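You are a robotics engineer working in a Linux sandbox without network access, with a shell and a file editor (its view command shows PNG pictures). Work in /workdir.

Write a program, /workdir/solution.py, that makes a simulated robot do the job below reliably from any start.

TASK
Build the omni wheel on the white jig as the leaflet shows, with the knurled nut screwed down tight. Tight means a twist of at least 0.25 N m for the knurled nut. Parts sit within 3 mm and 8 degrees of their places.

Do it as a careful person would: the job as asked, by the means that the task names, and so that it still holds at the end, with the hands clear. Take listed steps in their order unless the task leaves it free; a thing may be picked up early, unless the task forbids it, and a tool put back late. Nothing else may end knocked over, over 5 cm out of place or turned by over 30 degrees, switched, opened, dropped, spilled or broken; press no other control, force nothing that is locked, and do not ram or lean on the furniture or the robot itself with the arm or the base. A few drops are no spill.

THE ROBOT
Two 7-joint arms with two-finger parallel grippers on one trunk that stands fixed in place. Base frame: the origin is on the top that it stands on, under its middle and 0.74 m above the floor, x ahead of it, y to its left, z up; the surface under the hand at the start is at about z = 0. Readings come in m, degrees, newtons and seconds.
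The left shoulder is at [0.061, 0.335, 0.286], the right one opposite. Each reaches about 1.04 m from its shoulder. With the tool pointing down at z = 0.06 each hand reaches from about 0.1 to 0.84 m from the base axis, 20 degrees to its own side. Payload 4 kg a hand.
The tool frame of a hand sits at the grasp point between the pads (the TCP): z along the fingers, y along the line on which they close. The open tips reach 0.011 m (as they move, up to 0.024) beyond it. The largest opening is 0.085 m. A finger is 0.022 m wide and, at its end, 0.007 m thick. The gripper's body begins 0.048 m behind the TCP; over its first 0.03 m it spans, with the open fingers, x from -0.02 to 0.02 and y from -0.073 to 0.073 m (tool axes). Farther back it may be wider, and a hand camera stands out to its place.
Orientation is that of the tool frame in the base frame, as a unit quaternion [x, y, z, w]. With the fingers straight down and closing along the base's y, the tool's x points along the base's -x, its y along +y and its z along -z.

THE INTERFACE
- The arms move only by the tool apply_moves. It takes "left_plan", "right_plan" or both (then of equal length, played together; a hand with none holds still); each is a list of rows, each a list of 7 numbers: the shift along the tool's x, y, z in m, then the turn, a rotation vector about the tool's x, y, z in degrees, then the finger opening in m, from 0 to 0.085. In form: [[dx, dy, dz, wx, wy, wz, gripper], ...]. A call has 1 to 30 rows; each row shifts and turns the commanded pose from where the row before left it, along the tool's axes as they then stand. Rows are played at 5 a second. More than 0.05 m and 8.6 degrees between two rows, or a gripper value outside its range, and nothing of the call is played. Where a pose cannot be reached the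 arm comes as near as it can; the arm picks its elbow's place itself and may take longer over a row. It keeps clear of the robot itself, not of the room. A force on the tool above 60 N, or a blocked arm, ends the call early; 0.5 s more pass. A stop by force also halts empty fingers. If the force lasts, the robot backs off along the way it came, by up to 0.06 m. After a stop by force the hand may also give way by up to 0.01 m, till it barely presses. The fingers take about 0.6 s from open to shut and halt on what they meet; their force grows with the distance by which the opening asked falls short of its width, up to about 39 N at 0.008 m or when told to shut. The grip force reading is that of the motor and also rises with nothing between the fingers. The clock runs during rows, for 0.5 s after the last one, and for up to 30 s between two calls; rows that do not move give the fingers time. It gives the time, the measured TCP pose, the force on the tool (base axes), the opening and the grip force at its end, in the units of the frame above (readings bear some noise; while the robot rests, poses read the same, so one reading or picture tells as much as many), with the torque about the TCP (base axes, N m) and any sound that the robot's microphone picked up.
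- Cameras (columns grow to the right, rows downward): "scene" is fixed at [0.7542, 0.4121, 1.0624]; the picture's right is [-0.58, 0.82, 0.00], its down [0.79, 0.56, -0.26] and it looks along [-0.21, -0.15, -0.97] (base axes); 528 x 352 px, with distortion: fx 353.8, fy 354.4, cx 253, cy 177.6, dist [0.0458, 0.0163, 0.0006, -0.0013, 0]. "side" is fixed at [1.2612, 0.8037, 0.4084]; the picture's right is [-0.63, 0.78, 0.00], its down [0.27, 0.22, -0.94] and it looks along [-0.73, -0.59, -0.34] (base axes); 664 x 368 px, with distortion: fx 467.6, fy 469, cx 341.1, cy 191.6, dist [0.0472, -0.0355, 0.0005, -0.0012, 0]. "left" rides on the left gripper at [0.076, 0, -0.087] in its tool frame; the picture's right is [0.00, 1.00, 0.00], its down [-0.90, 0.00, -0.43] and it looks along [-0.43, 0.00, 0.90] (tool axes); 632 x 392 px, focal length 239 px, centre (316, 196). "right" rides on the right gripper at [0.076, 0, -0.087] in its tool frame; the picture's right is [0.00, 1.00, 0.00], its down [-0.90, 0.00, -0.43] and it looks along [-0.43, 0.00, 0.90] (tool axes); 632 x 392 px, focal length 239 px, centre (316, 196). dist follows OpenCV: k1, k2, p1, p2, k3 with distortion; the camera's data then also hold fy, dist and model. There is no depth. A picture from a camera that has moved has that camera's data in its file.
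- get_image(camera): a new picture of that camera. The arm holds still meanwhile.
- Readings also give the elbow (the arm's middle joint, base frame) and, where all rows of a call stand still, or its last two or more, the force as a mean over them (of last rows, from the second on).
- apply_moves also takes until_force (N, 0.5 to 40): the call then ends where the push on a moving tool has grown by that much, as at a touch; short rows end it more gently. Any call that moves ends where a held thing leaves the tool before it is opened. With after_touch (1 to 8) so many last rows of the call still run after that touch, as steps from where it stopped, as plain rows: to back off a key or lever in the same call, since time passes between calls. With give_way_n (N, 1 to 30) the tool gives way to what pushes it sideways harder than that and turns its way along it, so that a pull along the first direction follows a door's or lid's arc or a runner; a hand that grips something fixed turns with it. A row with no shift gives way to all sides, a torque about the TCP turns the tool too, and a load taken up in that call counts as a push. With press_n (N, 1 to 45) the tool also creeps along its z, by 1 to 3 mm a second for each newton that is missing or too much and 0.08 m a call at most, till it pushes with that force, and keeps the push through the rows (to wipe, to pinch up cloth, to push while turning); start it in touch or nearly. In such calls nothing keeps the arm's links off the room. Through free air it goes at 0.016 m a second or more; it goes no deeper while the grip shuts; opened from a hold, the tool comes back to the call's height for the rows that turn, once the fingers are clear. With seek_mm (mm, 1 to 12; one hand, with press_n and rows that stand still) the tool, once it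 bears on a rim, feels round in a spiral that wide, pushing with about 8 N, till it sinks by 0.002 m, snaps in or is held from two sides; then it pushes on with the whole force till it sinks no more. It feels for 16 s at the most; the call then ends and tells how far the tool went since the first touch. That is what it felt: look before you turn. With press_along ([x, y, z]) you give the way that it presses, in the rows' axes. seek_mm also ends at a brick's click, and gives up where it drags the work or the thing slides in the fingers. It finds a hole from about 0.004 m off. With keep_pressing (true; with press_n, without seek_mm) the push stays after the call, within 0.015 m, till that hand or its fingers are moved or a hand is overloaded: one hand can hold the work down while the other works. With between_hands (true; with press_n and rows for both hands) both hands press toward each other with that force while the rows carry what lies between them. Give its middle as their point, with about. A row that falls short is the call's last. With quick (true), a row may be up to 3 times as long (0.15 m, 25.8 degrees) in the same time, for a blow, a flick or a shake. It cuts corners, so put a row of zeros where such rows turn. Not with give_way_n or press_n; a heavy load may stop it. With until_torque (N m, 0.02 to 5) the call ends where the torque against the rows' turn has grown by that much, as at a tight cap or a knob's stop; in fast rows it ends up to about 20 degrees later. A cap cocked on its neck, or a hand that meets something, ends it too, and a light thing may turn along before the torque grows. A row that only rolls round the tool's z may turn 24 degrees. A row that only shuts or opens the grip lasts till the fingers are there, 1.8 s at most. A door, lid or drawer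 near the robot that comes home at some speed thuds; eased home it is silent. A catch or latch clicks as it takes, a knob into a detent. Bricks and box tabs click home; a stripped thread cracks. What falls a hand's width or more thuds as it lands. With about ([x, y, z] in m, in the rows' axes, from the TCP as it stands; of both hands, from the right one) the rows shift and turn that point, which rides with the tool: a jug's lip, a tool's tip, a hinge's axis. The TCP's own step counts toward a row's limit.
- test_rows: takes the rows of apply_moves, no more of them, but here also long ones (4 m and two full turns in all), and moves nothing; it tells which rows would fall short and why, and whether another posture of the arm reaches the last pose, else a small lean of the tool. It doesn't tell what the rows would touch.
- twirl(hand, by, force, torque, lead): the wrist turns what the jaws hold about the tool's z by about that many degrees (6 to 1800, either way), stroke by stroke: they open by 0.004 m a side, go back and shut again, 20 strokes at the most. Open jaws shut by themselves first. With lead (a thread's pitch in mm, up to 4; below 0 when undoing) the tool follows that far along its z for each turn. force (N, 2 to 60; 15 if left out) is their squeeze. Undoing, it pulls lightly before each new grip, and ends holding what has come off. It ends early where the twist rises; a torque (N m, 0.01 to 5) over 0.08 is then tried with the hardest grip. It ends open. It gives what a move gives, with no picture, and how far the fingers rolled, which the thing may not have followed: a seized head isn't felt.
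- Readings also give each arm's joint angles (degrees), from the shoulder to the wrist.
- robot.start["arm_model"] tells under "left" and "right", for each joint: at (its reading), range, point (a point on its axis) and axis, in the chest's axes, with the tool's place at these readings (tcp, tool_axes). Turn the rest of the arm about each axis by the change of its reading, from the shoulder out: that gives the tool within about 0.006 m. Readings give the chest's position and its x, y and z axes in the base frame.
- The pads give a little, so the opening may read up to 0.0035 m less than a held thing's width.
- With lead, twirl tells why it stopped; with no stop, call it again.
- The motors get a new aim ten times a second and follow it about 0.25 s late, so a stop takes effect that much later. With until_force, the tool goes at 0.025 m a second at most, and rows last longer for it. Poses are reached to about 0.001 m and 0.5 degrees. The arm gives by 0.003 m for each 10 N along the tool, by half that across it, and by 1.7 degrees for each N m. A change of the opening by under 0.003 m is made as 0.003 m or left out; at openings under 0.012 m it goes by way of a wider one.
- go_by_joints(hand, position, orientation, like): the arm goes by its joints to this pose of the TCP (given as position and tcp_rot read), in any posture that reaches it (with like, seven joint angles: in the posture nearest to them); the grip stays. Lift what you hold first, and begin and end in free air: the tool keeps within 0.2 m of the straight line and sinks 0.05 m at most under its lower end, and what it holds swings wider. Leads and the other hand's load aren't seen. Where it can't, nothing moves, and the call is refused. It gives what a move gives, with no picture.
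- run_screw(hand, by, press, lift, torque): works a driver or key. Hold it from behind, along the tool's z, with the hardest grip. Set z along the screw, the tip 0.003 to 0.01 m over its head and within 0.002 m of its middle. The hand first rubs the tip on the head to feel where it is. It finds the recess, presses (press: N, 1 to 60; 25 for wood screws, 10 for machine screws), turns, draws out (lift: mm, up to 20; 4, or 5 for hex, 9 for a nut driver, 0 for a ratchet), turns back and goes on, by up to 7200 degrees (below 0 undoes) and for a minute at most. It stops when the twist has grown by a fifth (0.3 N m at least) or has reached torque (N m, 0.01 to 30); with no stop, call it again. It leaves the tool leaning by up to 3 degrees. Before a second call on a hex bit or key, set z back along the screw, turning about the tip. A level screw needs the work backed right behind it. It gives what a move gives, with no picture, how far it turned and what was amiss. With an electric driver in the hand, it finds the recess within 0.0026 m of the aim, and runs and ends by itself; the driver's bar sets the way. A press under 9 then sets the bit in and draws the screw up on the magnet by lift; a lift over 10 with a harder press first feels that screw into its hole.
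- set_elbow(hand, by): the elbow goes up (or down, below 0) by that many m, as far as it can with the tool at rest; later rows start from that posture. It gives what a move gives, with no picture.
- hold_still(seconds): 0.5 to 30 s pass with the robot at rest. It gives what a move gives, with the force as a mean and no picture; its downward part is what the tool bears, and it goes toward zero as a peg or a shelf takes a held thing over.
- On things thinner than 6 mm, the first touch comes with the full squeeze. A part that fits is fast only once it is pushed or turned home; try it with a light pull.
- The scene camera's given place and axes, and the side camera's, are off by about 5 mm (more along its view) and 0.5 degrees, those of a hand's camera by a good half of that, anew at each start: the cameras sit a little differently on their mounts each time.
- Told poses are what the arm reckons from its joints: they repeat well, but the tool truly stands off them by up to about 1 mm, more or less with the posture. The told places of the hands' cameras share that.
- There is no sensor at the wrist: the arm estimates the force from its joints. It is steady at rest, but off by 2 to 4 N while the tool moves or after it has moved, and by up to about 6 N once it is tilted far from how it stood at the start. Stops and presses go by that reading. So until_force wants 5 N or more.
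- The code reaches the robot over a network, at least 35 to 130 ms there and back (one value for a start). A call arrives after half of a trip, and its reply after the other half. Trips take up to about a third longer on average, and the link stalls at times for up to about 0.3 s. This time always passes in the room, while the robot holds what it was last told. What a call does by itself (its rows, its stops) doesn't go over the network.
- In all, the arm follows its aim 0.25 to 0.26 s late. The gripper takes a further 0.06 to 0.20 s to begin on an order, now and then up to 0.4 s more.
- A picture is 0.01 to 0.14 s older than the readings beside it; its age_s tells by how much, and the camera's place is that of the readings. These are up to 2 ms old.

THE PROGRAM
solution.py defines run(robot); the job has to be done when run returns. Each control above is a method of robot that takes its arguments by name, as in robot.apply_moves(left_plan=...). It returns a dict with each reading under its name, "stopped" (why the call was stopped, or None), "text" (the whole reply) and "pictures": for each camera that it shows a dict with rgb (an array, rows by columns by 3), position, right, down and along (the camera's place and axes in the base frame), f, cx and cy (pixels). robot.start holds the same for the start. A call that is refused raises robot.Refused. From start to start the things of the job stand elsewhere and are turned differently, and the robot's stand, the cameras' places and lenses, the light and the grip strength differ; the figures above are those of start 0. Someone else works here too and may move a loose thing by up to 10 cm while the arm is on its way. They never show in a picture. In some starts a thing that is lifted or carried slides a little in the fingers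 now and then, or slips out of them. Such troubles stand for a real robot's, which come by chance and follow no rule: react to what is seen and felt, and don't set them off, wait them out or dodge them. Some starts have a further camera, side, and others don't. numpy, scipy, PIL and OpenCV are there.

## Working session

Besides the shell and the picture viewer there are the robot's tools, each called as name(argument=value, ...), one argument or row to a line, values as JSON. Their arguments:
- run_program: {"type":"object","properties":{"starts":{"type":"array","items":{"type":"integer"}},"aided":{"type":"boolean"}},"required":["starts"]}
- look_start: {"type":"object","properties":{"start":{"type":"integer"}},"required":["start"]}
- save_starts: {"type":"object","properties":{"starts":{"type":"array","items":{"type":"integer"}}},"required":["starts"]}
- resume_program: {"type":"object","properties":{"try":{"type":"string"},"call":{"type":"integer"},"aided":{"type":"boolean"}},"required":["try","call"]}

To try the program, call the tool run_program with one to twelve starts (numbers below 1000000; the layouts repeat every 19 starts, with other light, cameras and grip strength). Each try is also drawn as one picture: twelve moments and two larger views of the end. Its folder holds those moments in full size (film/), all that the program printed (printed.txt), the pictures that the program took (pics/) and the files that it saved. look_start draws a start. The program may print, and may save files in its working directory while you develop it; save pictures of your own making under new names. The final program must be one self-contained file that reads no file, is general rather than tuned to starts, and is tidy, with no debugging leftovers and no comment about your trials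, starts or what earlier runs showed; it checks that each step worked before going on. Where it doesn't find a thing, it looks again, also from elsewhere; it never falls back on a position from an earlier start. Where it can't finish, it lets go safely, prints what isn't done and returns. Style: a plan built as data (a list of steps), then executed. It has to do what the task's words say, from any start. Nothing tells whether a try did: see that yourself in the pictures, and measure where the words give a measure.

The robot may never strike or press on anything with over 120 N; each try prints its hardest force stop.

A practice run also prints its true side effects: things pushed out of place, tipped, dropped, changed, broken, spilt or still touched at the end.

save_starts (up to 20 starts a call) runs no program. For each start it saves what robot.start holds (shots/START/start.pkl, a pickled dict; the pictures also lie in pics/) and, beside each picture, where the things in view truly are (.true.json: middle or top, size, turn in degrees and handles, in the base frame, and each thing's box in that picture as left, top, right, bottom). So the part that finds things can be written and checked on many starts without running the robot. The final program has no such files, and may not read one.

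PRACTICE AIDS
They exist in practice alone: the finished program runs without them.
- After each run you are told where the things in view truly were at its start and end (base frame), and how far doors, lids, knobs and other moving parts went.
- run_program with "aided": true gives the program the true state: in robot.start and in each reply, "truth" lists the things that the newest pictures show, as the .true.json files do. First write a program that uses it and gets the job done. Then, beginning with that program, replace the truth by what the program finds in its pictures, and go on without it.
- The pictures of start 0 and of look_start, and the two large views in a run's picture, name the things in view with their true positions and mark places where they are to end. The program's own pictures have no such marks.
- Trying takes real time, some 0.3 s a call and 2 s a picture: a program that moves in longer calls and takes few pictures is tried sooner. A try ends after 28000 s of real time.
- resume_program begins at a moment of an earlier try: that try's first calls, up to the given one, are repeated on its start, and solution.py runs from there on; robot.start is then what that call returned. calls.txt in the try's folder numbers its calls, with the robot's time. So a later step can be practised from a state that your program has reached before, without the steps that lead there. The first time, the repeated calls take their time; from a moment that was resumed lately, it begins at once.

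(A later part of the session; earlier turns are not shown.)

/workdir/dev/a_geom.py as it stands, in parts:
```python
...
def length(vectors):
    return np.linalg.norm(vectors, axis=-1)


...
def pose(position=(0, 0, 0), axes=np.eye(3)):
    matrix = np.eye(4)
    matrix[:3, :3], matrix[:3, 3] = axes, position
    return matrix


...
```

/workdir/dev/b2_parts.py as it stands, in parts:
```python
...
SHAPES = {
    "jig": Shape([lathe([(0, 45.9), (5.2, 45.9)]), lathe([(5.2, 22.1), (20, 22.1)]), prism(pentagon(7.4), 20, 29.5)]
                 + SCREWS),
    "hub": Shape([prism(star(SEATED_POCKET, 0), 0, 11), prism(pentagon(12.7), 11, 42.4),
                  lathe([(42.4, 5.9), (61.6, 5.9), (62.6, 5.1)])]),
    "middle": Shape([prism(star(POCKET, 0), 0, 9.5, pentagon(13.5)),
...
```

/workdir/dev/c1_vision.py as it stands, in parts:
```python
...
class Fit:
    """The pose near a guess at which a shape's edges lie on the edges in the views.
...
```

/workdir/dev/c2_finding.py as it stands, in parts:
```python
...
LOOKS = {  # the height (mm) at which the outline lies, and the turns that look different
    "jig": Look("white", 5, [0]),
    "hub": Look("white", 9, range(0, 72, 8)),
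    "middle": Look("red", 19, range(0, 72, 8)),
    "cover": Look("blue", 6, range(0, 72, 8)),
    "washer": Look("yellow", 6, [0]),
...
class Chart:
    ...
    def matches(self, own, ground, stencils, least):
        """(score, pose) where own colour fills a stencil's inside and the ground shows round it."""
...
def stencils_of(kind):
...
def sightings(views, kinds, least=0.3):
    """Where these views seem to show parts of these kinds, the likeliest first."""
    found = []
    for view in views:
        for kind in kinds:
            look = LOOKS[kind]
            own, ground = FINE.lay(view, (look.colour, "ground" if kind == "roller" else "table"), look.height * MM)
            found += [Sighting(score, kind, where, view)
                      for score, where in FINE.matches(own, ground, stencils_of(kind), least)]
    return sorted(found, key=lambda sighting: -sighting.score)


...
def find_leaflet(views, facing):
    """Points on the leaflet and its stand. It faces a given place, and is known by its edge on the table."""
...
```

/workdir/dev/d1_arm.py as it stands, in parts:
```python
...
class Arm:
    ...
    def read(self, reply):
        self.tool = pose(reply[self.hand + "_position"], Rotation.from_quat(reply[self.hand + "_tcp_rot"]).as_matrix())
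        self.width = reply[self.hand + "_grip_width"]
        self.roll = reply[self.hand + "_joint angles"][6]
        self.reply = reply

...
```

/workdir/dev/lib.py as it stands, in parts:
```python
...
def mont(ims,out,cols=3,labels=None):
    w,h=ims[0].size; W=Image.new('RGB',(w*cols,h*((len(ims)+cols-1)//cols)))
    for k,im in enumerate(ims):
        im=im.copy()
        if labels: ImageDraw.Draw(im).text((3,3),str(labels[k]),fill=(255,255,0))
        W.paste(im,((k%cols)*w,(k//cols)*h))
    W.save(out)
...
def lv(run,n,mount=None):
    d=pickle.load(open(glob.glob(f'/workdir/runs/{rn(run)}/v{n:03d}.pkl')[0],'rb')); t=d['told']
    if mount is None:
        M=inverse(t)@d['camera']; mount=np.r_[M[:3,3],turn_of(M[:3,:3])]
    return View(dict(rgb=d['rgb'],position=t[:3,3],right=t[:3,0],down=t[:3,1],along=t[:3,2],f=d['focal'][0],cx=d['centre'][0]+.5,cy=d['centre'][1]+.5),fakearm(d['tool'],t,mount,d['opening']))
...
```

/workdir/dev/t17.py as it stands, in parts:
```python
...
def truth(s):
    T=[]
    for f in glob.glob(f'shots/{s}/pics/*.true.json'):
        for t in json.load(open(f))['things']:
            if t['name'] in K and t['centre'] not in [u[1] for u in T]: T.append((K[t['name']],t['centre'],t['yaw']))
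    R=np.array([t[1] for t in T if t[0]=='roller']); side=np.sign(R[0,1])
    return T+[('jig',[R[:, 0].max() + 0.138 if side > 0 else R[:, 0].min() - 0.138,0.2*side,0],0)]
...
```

run_program(
  starts=[7,13,11,12,22,37],
)

```text
start 7: the program ran to its end; ended at 18 s after 12 calls; force stops 0; side effects: none; picture: runs/011_start7/film.png
truly, at the start (base frame, m): hub plate middle [0.413, -0.312, 0.031], turned -61.0 degrees; middle plate middle [0.416, -0.117, 0.013], turned 86.0 degrees; cover plate middle [0.006, -0.162, 0.004], turned -140.0 degrees; thrust washer middle [0.215, -0.333, 0.004], turned -114.0 degrees; wheel roller middle [0.636, -0.259, 0.018], turned 0.0 degrees; wheel roller middle [0.689, -0.259, 0.018], turned 0.0 degrees; wheel roller middle [0.74, -0.259, 0.018], turned 0.0 degrees; wheel roller middle [0.793, -0.259, 0.018], turned 0.0 degrees; wheel roller middle [0.845, -0.259, 0.018], turned 0.0 degrees; wheel roller middle [0.636, -0.175, 0.018], turned 0.0 degrees; wheel roller middle [0.689, -0.175, 0.018], turned 0.0 degrees; wheel roller middle [0.74, -0.175, 0.018], turned 0.0 degrees; wheel roller middle [0.793, -0.175, 0.018], turned 0.0 degrees; wheel roller middle [0.845, -0.175, 0.018], turned 0.0 degrees; knurled nut middle [0.16, -0.074, 0.007], turned -54.0 degrees; leaflet middle [0.463, 0.094, 0.133], turned -2.0 degrees
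truly, at the end (base frame, m): hub plate middle [0.413, -0.312, 0.031], turned -61.0 degrees; middle plate middle [0.416, -0.117, 0.013], turned 86.0 degrees; cover plate middle [0.006, -0.162, 0.004], turned -140.0 degrees; thrust washer middle [0.215, -0.333, 0.004], turned -114.0 degrees; wheel roller middle [0.636, -0.259, 0.018], turned 0.0 degrees; wheel roller middle [0.689, -0.259, 0.018], turned 0.0 degrees; wheel roller middle [0.74, -0.259, 0.018], turned 0.0 degrees; wheel roller middle [0.793, -0.259, 0.018], turned 0.0 degrees; wheel roller middle [0.845, -0.259, 0.018], turned 0.0 degrees; wheel roller middle [0.636, -0.175, 0.018], turned 0.0 degrees; wheel roller middle [0.689, -0.175, 0.018], turned 0.0 degrees; wheel roller middle [0.74, -0.175, 0.018], turned 0.0 degrees; wheel roller middle [0.793, -0.175, 0.018], turned 0.0 degrees; wheel roller middle [0.845, -0.175, 0.018], turned 0.0 degrees; knurled nut middle [0.16, -0.074, 0.007], turned -54.0 degrees; leaflet middle [0.463, 0.094, 0.133], turned -2.0 degrees

start 13: the program ran to its end; ended at 17 s after 12 calls; force stops 0; side effects: none; picture: runs/011_start13/film.png
truly, at the start (base frame, m): hub plate middle [0.559, 0.294, 0.031], turned -67.0 degrees; middle plate middle [0.752, 0.318, 0.013], turned 147.0 degrees; cover plate middle [0.95, 0.169, 0.004], turned -29.0 degrees; thrust washer middle [0.542, 0.12, 0.004], turned 124.0 degrees; wheel roller middle [0.365, 0.259, 0.018], turned 180.0 degrees; wheel roller middle [0.312, 0.259, 0.018], turned 180.0 degrees; wheel roller middle [0.261, 0.259, 0.018], turned 180.0 degrees; wheel roller middle [0.208, 0.259, 0.018], turned 180.0 degrees; wheel roller middle [0.156, 0.259, 0.018], turned 180.0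 degrees; wheel roller middle [0.365, 0.175, 0.018], turned 180.0 degrees; wheel roller middle [0.312, 0.175, 0.018], turned 180.0 degrees; wheel roller middle [0.261, 0.175, 0.018], turned 180.0 degrees; wheel roller middle [0.208, 0.175, 0.018], turned 180.0 degrees; wheel roller middle [0.156, 0.175, 0.018], turned 180.0 degrees; knurled nut middle [0.788, -0.059, 0.007], turned 102.0 degrees; leaflet middle [0.494, -0.047, 0.133], turned -173.0 degrees
truly, at the end (base frame, m): hub plate middle [0.559, 0.294, 0.031], turned -67.0 degrees; middle plate middle [0.752, 0.318, 0.013], turned 147.0 degrees; cover plate middle [0.95, 0.169, 0.004], turned -29.0 degrees; thrust washer middle [0.542, 0.12, 0.004], turned 124.0 degrees; wheel roller middle [0.365, 0.259, 0.018], turned 180.0 degrees; wheel roller middle [0.312, 0.259, 0.018], turned 180.0 degrees; wheel roller middle [0.261, 0.259, 0.018], turned 180.0 degrees; wheel roller middle [0.208, 0.259, 0.018], turned 180.0 degrees; wheel roller middle [0.156, 0.259, 0.018], turned 180.0 degrees; wheel roller middle [0.365, 0.175, 0.018], turned 180.0 degrees; wheel roller middle [0.312, 0.175, 0.018], turned 180.0 degrees; wheel roller middle [0.261, 0.175, 0.018], turned 180.0 degrees; wheel roller middle [0.208, 0.175, 0.018], turned 180.0 degrees; wheel roller middle [0.156, 0.175, 0.018], turned 180.0 degrees; knurled nut middle [0.788, -0.059, 0.007], turned 102.0 degrees; leaflet middle [0.494, -0.047, 0.133], turned -173.0 degrees

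start 11: the program ran to its end; ended at 18 s after 12 calls; force stops 0; side effects: none; picture: runs/011_start11/film.png
truly, at the start (base frame, m): hub plate middle [0.625, 0.295, 0.031], turned 40.0 degrees; middle plate middle [0.725, 0.096, 0.013], turned 173.0 degrees; cover plate middle [0.85, 0.252, 0.004], turned -96.0 degrees; thrust washer middle [0.979, 0.174, 0.004], turned -42.0 degrees; wheel roller middle [0.365, 0.259, 0.018], turned 180.0 degrees; wheel roller middle [0.312, 0.259, 0.018], turned 180.0 degrees; wheel roller middle [0.261, 0.259, 0.018], turned 180.0 degrees; wheel roller middle [0.208, 0.259, 0.018], turned 180.0 degrees; wheel roller middle [0.156, 0.259, 0.018], turned 180.0 degrees; wheel roller middle [0.365, 0.175, 0.018], turned 180.0 degrees; wheel roller middle [0.312, 0.175, 0.018], turned 180.0 degrees; wheel roller middle [0.261, 0.175, 0.018], turned 180.0 degrees; wheel roller middle [0.208, 0.175, 0.018], turned 180.0 degrees; wheel roller middle [0.156, 0.175, 0.018], turned 180.0 degrees; knurled nut middle [0.974, 0.335, 0.007], turned -178.0 degrees; leaflet middle [0.472, -0.179, 0.133], turned -176.0 degrees
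truly, at the end (base frame, m): hub plate middle [0.625, 0.295, 0.031], turned 40.0 degrees; middle plate middle [0.725, 0.096, 0.013], turned 173.0 degrees; cover plate middle [0.85, 0.252, 0.004], turned -96.0 degrees; thrust washer middle [0.979, 0.174, 0.004], turned -42.0 degrees; wheel roller middle [0.365, 0.259, 0.018], turned 180.0 degrees; wheel roller middle [0.312, 0.259, 0.018], turned 180.0 degrees; wheel roller middle [0.261, 0.259, 0.018], turned 180.0 degrees; wheel roller middle [0.208, 0.259, 0.018], turned 180.0 degrees; wheel roller middle [0.156, 0.259, 0.018], turned 180.0 degrees; wheel roller middle [0.365, 0.175, 0.018], turned 180.0 degrees; wheel roller middle [0.312, 0.175, 0.018], turned 180.0 degrees; wheel roller middle [0.261, 0.175, 0.018], turned 180.0 degrees; wheel roller middle [0.208, 0.175, 0.018], turned 180.0 degrees; wheel roller middle [0.156, 0.175, 0.018], turned 180.0 degrees; knurled nut middle [0.974, 0.335, 0.007], turned -178.0 degrees; leaflet middle [0.472, -0.179, 0.133], turned -176.0 degrees

start 12: the program ran to its end; ended at 18 s after 12 calls; force stops 0; side effects: none; picture: runs/011_start12/film.png
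truly, at the start (base frame, m): hub plate middle [0.607, 0.298, 0.031], turned 103.0 degrees; middle plate middle [0.694, 0.077, 0.013], turned 145.0 degrees; cover plate middle [0.878, 0.244, 0.004], turned 11.0 degrees; thrust washer middle [1.0, 0.28, 0.004], turned -118.0 degrees; wheel roller middle [0.415, 0.259, 0.018], turned 180.0 degrees; wheel roller middle [0.362, 0.259, 0.018], turned 180.0 degrees; wheel roller middle [0.311, 0.259, 0.018], turned 180.0 degrees; wheel roller middle [0.258, 0.259, 0.018], turned 180.0 degrees; wheel roller middle [0.206, 0.259, 0.018], turned 180.0 degrees; wheel roller middle [0.415, 0.175, 0.018], turned 180.0 degrees; wheel roller middle [0.362, 0.175, 0.018], turned 180.0 degrees; wheel roller middle [0.311, 0.175, 0.018], turned 180.0 degrees; wheel roller middle [0.258, 0.175, 0.018], turned 180.0 degrees; wheel roller middle [0.206, 0.175, 0.018], turned 180.0 degrees; knurled nut middle [0.764, 0.219, 0.007], turned -83.0 degrees; leaflet middle [0.466, -0.166, 0.133], turned 172.0 degrees
truly, at the end (base frame, m): hub plate middle [0.607, 0.298, 0.031], turned 103.0 degrees; middle plate middle [0.694, 0.077, 0.013], turned 145.0 degrees; cover plate middle [0.878, 0.244, 0.004], turned 11.0 degrees; thrust washer middle [1.0, 0.28, 0.004], turned -118.0 degrees; wheel roller middle [0.415, 0.259, 0.018], turned 180.0 degrees; wheel roller middle [0.362, 0.259, 0.018], turned 180.0 degrees; wheel roller middle [0.311, 0.259, 0.018], turned 180.0 degrees; wheel roller middle [0.258, 0.259, 0.018], turned 180.0 degrees; wheel roller middle [0.206, 0.259, 0.018], turned 180.0 degrees; wheel roller middle [0.415, 0.175, 0.018], turned 180.0 degrees; wheel roller middle [0.362, 0.175, 0.018], turned 180.0 degrees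; wheel roller middle [0.311, 0.175, 0.018], turned 180.0 degrees; wheel roller middle [0.258, 0.175, 0.018], turned 180.0 degrees; wheel roller middle [0.206, 0.175, 0.018], turned 180.0 degrees; knurled nut middle [0.764, 0.219, 0.007], turned -83.0 degrees; leaflet middle [0.466, -0.166, 0.133], turned 172.0 degrees

start 22: the program ran to its end; ended at 18 s after 12 calls; force stops 0; side effects: none; picture: runs/011_start22/film.png
truly, at the start (base frame, m): hub plate middle [0.237, -0.143, 0.031], turned 112.0 degrees; middle plate middle [0.488, -0.077, 0.013], turned -155.0 degrees; cover plate middle [0.252, -0.309, 0.004], turned -82.0 degrees; thrust washer middle [0.461, -0.293, 0.004], turned 56.0 degrees; wheel roller middle [0.636, -0.259, 0.018], turned 0.0 degrees; wheel roller middle [0.688, -0.259, 0.018], turned 0.0 degrees; wheel roller middle [0.74, -0.259, 0.018], turned 0.0 degrees; wheel roller middle [0.792, -0.259, 0.018], turned 0.0 degrees; wheel roller middle [0.844, -0.259, 0.018], turned 0.0 degrees; wheel roller middle [0.636, -0.175, 0.018], turned 0.0 degrees; wheel roller middle [0.688, -0.175, 0.018], turned 0.0 degrees; wheel roller middle [0.74, -0.175, 0.018], turned 0.0 degrees; wheel roller middle [0.792, -0.175, 0.018], turned 0.0 degrees; wheel roller middle [0.844, -0.175, 0.018], turned 0.0 degrees; knurled nut middle [0.077, -0.169, 0.007], turned -2.0 degrees; leaflet middle [0.514, 0.158, 0.133], turned -1.0 degrees
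truly, at the end (base frame, m): hub plate middle [0.237, -0.143, 0.031], turned 112.0 degrees; middle plate middle [0.488, -0.077, 0.013], turned -155.0 degrees; cover plate middle [0.252, -0.309, 0.004], turned -82.0 degrees; thrust washer middle [0.461, -0.293, 0.004], turned 56.0 degrees; wheel roller middle [0.636, -0.259, 0.018], turned 0.0 degrees; wheel roller middle [0.688, -0.259, 0.018], turned 0.0 degrees; wheel roller middle [0.74, -0.259, 0.018], turned 0.0 degrees; wheel roller middle [0.792, -0.259, 0.018], turned 0.0 degrees; wheel roller middle [0.844, -0.259, 0.018], turned 0.0 degrees; wheel roller middle [0.636, -0.175, 0.018], turned 0.0 degrees; wheel roller middle [0.688, -0.175, 0.018], turned 0.0 degrees; wheel roller middle [0.74, -0.175, 0.018], turned 0.0 degrees; wheel roller middle [0.792, -0.175, 0.018], turned 0.0 degrees; wheel roller middle [0.844, -0.175, 0.018], turned 0.0 degrees; knurled nut middle [0.077, -0.169, 0.007], turned -2.0 degrees; leaflet middle [0.514, 0.158, 0.133], turned -1.0 degrees

start 37: the program ran to its end; ended at 22 s after 13 calls; force stops 0; side effects: none; picture: runs/011_start37/film.png
truly, at the start (base frame, m): hub plate middle [0.657, 0.302, 0.031], turned 22.0 degrees; middle plate middle [0.527, 0.084, 0.013], turned 46.0 degrees; cover plate middle [0.805, 0.109, 0.004], turned -80.0 degrees; thrust washer middle [0.992, 0.121, 0.004], turned 18.0 degrees; wheel roller middle [0.364, 0.259, 0.018], turned 180.0 degrees; wheel roller middle [0.312, 0.259, 0.018], turned 180.0 degrees; wheel roller middle [0.26, 0.259, 0.018], turned 180.0 degrees; wheel roller middle [0.208, 0.259, 0.018], turned -180.0 degrees; wheel roller middle [0.156, 0.259, 0.018], turned -180.0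 degrees; wheel roller middle [0.364, 0.175, 0.018], turned 180.0 degrees; wheel roller middle [0.312, 0.175, 0.018], turned 180.0 degrees; wheel roller middle [0.26, 0.175, 0.018], turned 180.0 degrees; wheel roller middle [0.208, 0.175, 0.018], turned -180.0 degrees; wheel roller middle [0.156, 0.175, 0.018], turned -180.0 degrees; knurled nut middle [0.964, 0.247, 0.007], turned 32.0 degrees; leaflet middle [0.436, -0.158, 0.133], turned -178.0 degrees
truly, at the end (base frame, m): hub plate middle [0.657, 0.302, 0.031], turned 22.0 degrees; middle plate middle [0.527, 0.084, 0.013], turned 46.0 degrees; cover plate middle [0.805, 0.109, 0.004], turned -80.0 degrees; thrust washer middle [0.992, 0.121, 0.004], turned 18.0 degrees; wheel roller middle [0.364, 0.259, 0.018], turned 180.0 degrees; wheel roller middle [0.312, 0.259, 0.018], turned 180.0 degrees; wheel roller middle [0.26, 0.259, 0.018], turned 180.0 degrees; wheel roller middle [0.208, 0.259, 0.018], turned -180.0 degrees; wheel roller middle [0.156, 0.259, 0.018], turned -180.0 degrees; wheel roller middle [0.364, 0.175, 0.018], turned 180.0 degrees; wheel roller middle [0.312, 0.175, 0.018], turned 180.0 degrees; wheel roller middle [0.26, 0.175, 0.018], turned 180.0 degrees; wheel roller middle [0.208, 0.175, 0.018], turned -180.0 degrees; wheel roller middle [0.156, 0.175, 0.018], turned -180.0 degrees; knurled nut middle [0.964, 0.247, 0.007], turned 32.0 degrees; leaflet middle [0.436, -0.158, 0.133], turned -178.0 degrees
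```

```bash
cd /workdir; cat > dev/t18.py <<'EOF'
import sys; sys.path.insert(0,'dev')
from t17 import *
ims=[]
for s in (7,13,11,12,22,37):
    T=truth(s%19); V=[lv(f'011_start{s}',n) for n in range(1,6)]
    if s in (7,13): ims+=[Image.fromarray(v.rgb.astype(np.uint8)).resize((505,313)) for v in V]+[Image.new('RGB',(505,313))]
    for VV in (V[:3],V[3:]):
        S=sightings(VV,LOOKS,0.2); out=[]
        for k in LOOKS:
            tr=[max([g.score for g in S if g.kind==k and length(g.pose[:2,3]-t[1][:2])<0.025],default=0) for t in T if t[0]==k]
            fa=max([g.score for g in S if g.kind==k and not any(length(g.pose[:2,3]-t[1][:2])<(0.025 if t[0] in('roller','washer','nut') else 0.07) for t in T)],default=0)
            out.append(f"{k[:3]} {'%.0f'%(100*np.min(tr))}{'/%.0f'%(100*fa) if fa else ''}")
        print(s,'|'.join(out),end=' '); t=[t for t in T if t[0]=='leaflet'][0]
        find_leaflet(VV,np.array(T[-1][1])); print('     true',t[1:])
mont(ims,'t.png',3)
EOF
python3 dev/t18.py
```

```text
7 jig 95/45|hub 69/39|mid 76/23|cov 80/29|was 86/28|nut 94/29|rol 81/48 leaflet 0.8696882724761963 [0.46  0.097 0.   ] 0.0
     true ([0.463, 0.094, 0.133], -2.0)
7 jig 92/45|hub 75/39|mid 82/22|cov 64/25|was 78/29|nut 90/29|rol 0/53 leaflet 0.7470410466194153 [0.46  0.097 0.   ] 0.0
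     true ([0.463, 0.094, 0.133], -2.0)
13 jig 91/45|hub 79/40|mid 88/24|cov 78/30|was 88/29|nut 85/30|rol 89/94 leaflet 0.8267377018928528 [ 0.493 -0.046  0.   ] -172.0
     true ([0.494, -0.047, 0.133], -173.0)
13 jig 89/44|hub 69/38|mid 48/25|cov 0/20|was 88/28|nut 32/29|rol 37/88 leaflet 0.731704592704773 [ 0.493 -0.046  0.   ] -172.0
     true ([0.494, -0.047, 0.133], -173.0)
11 jig 97/44|hub 85/39|mid 71/24|cov 88/30|was 72/28|nut 88/28|rol 86/92 leaflet 0.8398974537849426 [ 0.472 -0.186  0.   ] -176.00000000000003
     true ([0.472, -0.179, 0.133], -176.0)
11 jig 95/43|hub 76/39|mid 79/23|cov 0|was 0/27|nut 0/28|rol 31/90 leaflet 0.7287957668304443 [ 0.467 -0.181  0.   ] -176.00000000000003
     true ([0.472, -0.179, 0.133], -176.0)
12 jig 97/45|hub 85/39|mid 74/24|cov 81/28|was 80/28|nut 96/29|rol 87/88 leaflet 0.8118192553520203 [ 0.467 -0.166  0.   ] 172.0
     true ([0.466, -0.166, 0.133], 172.0)
12 jig 97/43|hub 77/39|mid 86/23|cov 0/28|was 0/28|nut 95/28|rol 75/98 leaflet 0.7268328070640564 [ 0.462 -0.171  0.   ] 172.0
     true ([0.466, -0.166, 0.133], 172.0)
22 jig 96/44|hub 75/39|mid 73/24|cov 80/30|was 90/28|nut 94/29|rol 86/49 leaflet 0.905970573425293 [0.51  0.157 0.   ] 0.0
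     true ([0.514, 0.158, 0.133], -1.0)
22 jig 93/44|hub 51/40|mid 71/23|cov 76/25|was 88/28|nut 85/29|rol 0/47 leaflet 0.779164731502533 [0.515 0.157 0.   ] 0.0
     true ([0.514, 0.158, 0.133], -1.0)
37 jig 97/44|hub 81/39|mid 75/24|cov 83/29|was 72/28|nut 92/28|rol 91/96 leaflet 0.8413987755775452 [ 0.433 -0.161  0.   ] -178.00000000000003
     true ([0.436, -0.158, 0.133], -178.0)
37 jig 93/42|hub 75/37|mid 71/23|cov 0/24|was 0/27|nut 0/28|rol 37/98 leaflet 0.7296571731567383 [ 0.433 -0.156  0.   ] -178.00000000000003
     true ([0.436, -0.158, 0.133], -178.0)
```

View /workdir/t.png

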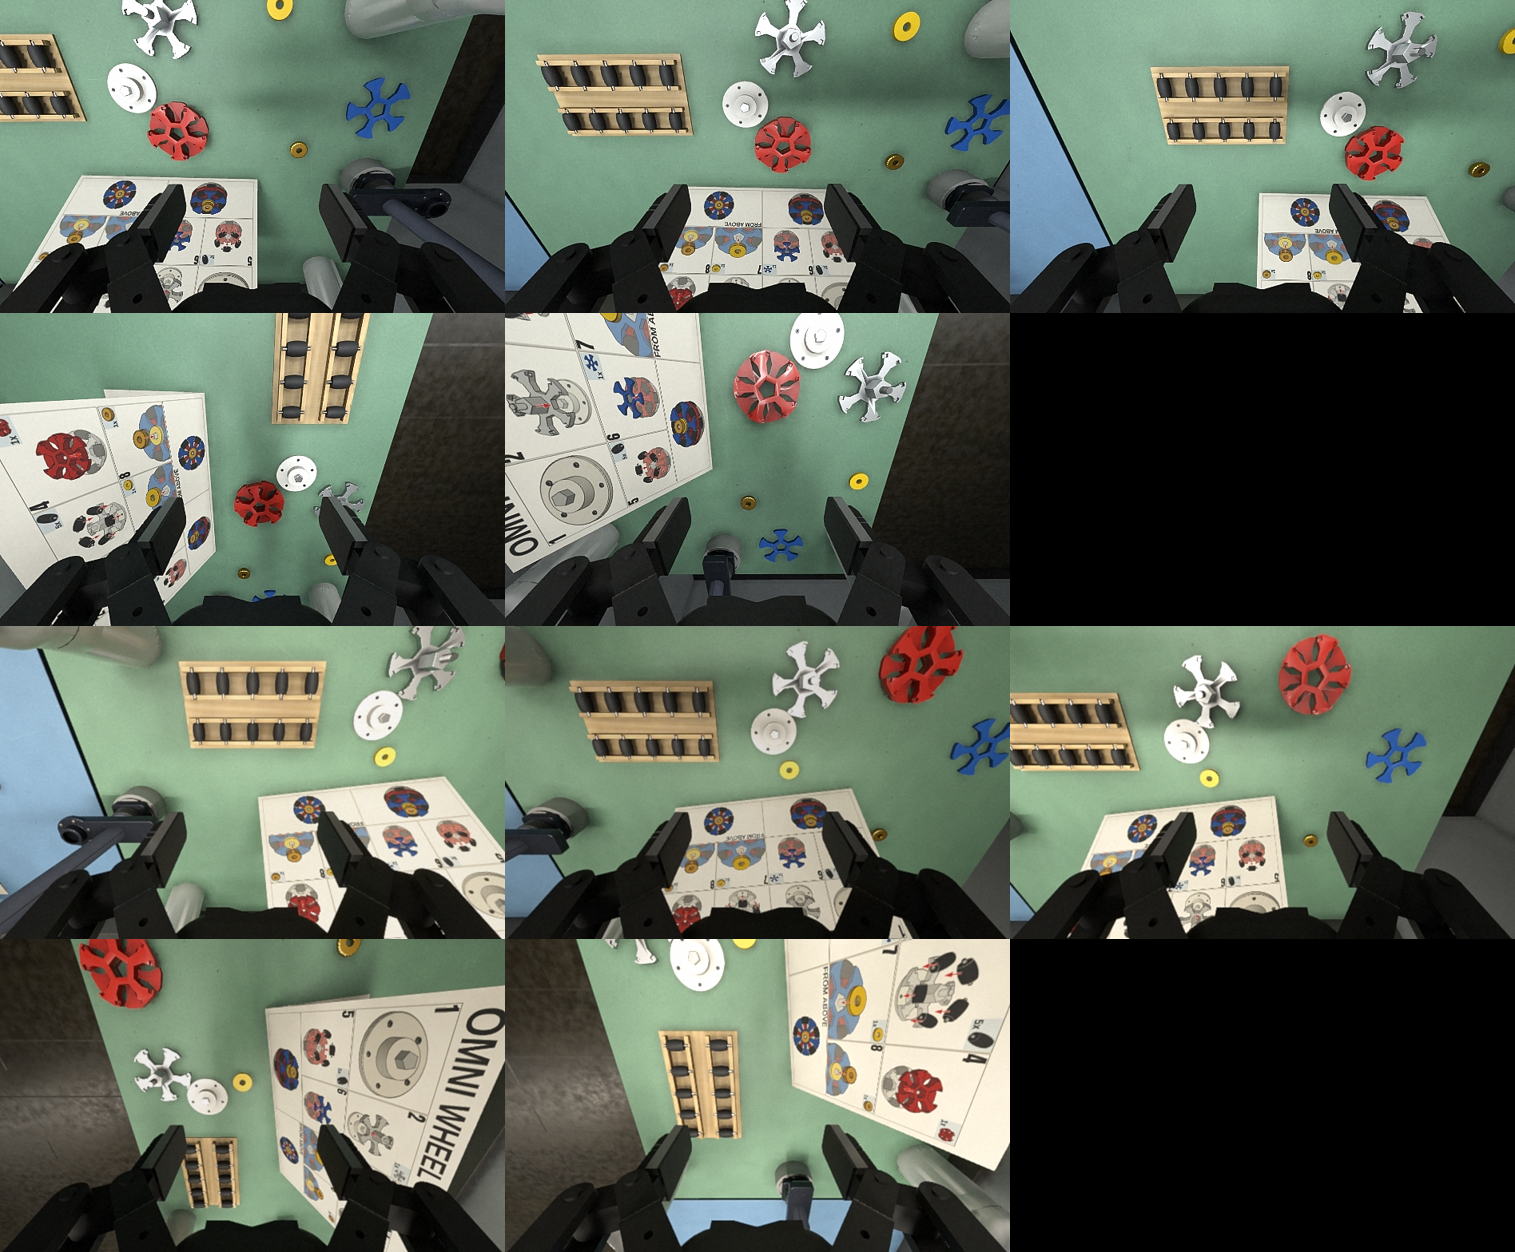

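```bash
cd /workdir; cat > dev/t19.py <<'EOF'
import sys; sys.path.insert(0,'dev')
from t17 import *
ims=[]
for s in (13,11,12,37):
    T=truth(s%19); V=[lv(f'011_start{s}',n) for n in range(1,6)]
    S=sightings(V,['roller'],0.5)
    print(s,[(round(g.score,2),g.pose[:2,3].round(2).tolist(),V.index(g.view)) for g in S if not any(length(g.pose[:2,3]-t[1][:2])<0.025 for t in T)][:9])
for s,n in ((13,3),(11,3),(7,2),(37,2)):
    v=lv(f'011_start{s}',n); c=v.colours
    im=sum(c[k][...,None]*np.array(col) for k,col in dict(table=(0,120,0),wood=(160,100,40),white=(110,110,110),black=(200,0,200),red=(200,0,0),blue=(0,0,230),yellow=(200,200,0)).items())
    ims+=[Image.fromarray(v.rgb.astype(np.uint8)),Image.fromarray(im.clip(0,255).astype(np.uint8))]
mont(ims[:6],'t.png',2)
EOF
python3 dev/t19.py
```

```text
13 [(0.94, [0.05, -0.0], 1), (0.88, [0.04, 0.03], 4), (0.81, [0.04, 0.03], 0), (0.77, [0.05, -0.0], 4), (0.72, [0.09, -0.35], 4), (0.72, [0.06, -0.01], 2), (0.7, [0.11, -0.31], 4), (0.69, [0.11, 0.31], 1), (0.58, [0.1, 0.31], 0)]
11 [(0.92, [0.04, -0.01], 1), (0.9, [0.03, 0.03], 4), (0.87, [0.04, 0.03], 1), (0.81, [0.03, 0.03], 0), (0.78, [0.09, -0.33], 4), (0.78, [0.1, -0.32], 4), (0.77, [0.04, -0.01], 4), (0.74, [0.1, 0.31], 1), (0.64, [0.1, 0.34], 1)]
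12 [(0.98, [0.04, -0.01], 4), (0.88, [0.05, -0.01], 1), (0.87, [0.06, -0.0], 2), (0.67, [0.05, 0.02], 0), (0.6, [0.09, 0.22], 0), (0.51, [0.11, -0.3], 4)]
37 [(0.98, [0.05, -0.01], 4), (0.96, [0.04, -0.01], 1), (0.8, [0.06, -0.01], 2), (0.64, [0.04, 0.02], 0), (0.5, [0.11, 0.31], 0)]
```

View /workdir/t.png

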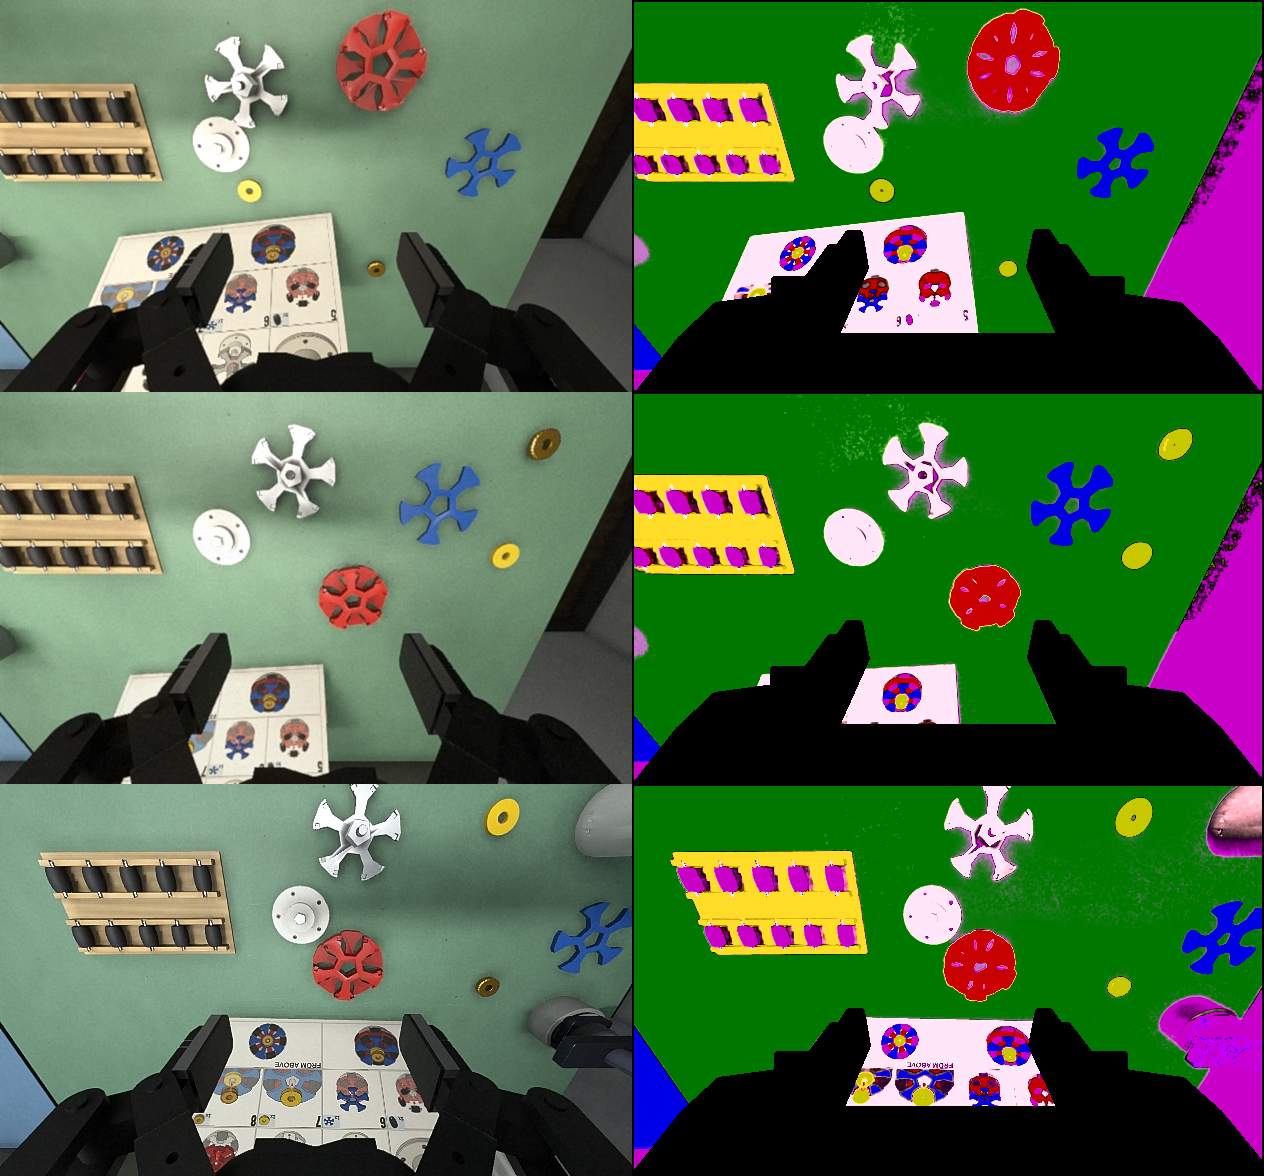

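```bash
cd /workdir/dev; python3 - <<'EOF'
def sub(p,a,b,n=1):
    s=open(p).read(); assert a in s,(p,a); open(p,'w').write(s.replace(a,b) if n==0 else s.replace(a,b,n))
sub('c2_finding.py','FINE.matches(own, ground, stencils_of(kind), least)','FINE.matches(own, ground * (1 - own), stencils_of(kind), least)')
EOF
cd ..; cat > dev/t20.py <<'EOF'
import sys; sys.path.insert(0,'dev')
from t17 import *
for s in (7,13,11,12,22,37):
    T=truth(s%19); V=[lv(f'011_start{s}',n) for n in range(1,6)]
    S=sightings(V,['roller'],0.3)
    print(s,'rollers',min(max(g.score for g in S if length(g.pose[:2,3]-t[1][:2])<0.025) for t in T if t[0]=='roller'),[(round(g.score,2),g.pose[:2,3].round(2).tolist(),V.index(g.view)) for g in S if not any(length(g.pose[:2,3]-t[1][:2])<0.025 for t in T)][:3])
    S=sightings(V,['washer'],0.45)
    for t in T:
      if t[0] in('washer','nut'):
        print('  ',t[0],end=': ')
        for g in S:
          if length(g.pose[:2,3]-t[1][:2])<0.025:
            print('%.2f'%g.score,[round(Fit([g.view],SHAPES[k],g.pose,(3,3,0.5,0,0,0)).quality,2) for k in('washer','nut')],end='  ')
        print()
EOF
python3 dev/t20.py
```

```text
7 rollers 0.7508329749107361 [(0.38, [0.06, -0.0], 2), (0.37, [0.0, -0.05], 0), (0.37, [0.05, 0.01], 1)]
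   washer: 0.85 [0.84, 0.5]  0.76 [0.87, 0.66]  
   nut: 0.88 [0.65, 0.82]  0.88 [0.62, 0.86]  0.87 [0.65, 0.87]  0.78 [0.66, 0.87]  
13 rollers 0.8120748400688171 [(0.46, [0.04, 0.03], 4), (0.45, [0.04, 0.03], 0), (0.43, [0.05, -0.01], 4)]
   washer: 0.87 [0.77, 0.57]  0.87 [0.79, 0.64]  0.86 [0.82, 0.6]  0.83 [0.78, 0.56]  
   nut: 0.85 [0.63, 0.76]  0.57 [0.62, 0.74]  
11 rollers 0.7967468500137329 [(0.47, [0.04, 0.03], 4), (0.45, [0.1, -0.31], 4), (0.44, [0.04, -0.01], 4)]
   washer: 0.71 [0.75, 0.49]  0.52 [0.74, 0.56]  
   nut: 0.88 [0.44, 0.72]  
12 rollers 0.8140357732772827 [(0.41, [0.03, 0.03], 4), (0.4, [0.06, 0.02], 1), (0.4, [0.05, 0.03], 0)]
   washer: 0.79 [0.77, 0.51]  
   nut: 0.89 [0.56, 0.73]  0.89 [0.5, 0.76]  0.86 [0.49, 0.77]  
22 rollers 0.7812797427177429 [(0.59, [0.27, -0.19], 3), (0.44, [0.22, -0.18], 3), (0.4, [0.21, -0.11], 3)]
   washer: 0.90 [0.88, 0.55]  0.90 [0.79, 0.46]  0.88 [0.77, 0.47]  0.82 [0.7, 0.44]  0.67 [0.71, 0.55]  
   nut: 0.86 [0.42, 0.62]  0.86 [0.44, 0.58]  0.83 [0.43, 0.53]  
37 rollers 0.792946994304657 [(0.4, [0.05, 0.03], 4), (0.39, [0.06, 0.02], 2), (0.39, [0.04, 0.03], 0)]
   washer: 0.70 [0.81, 0.59]  0.62 [0.78, 0.55]  
   nut: 0.89 [0.48, 0.75]  
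```

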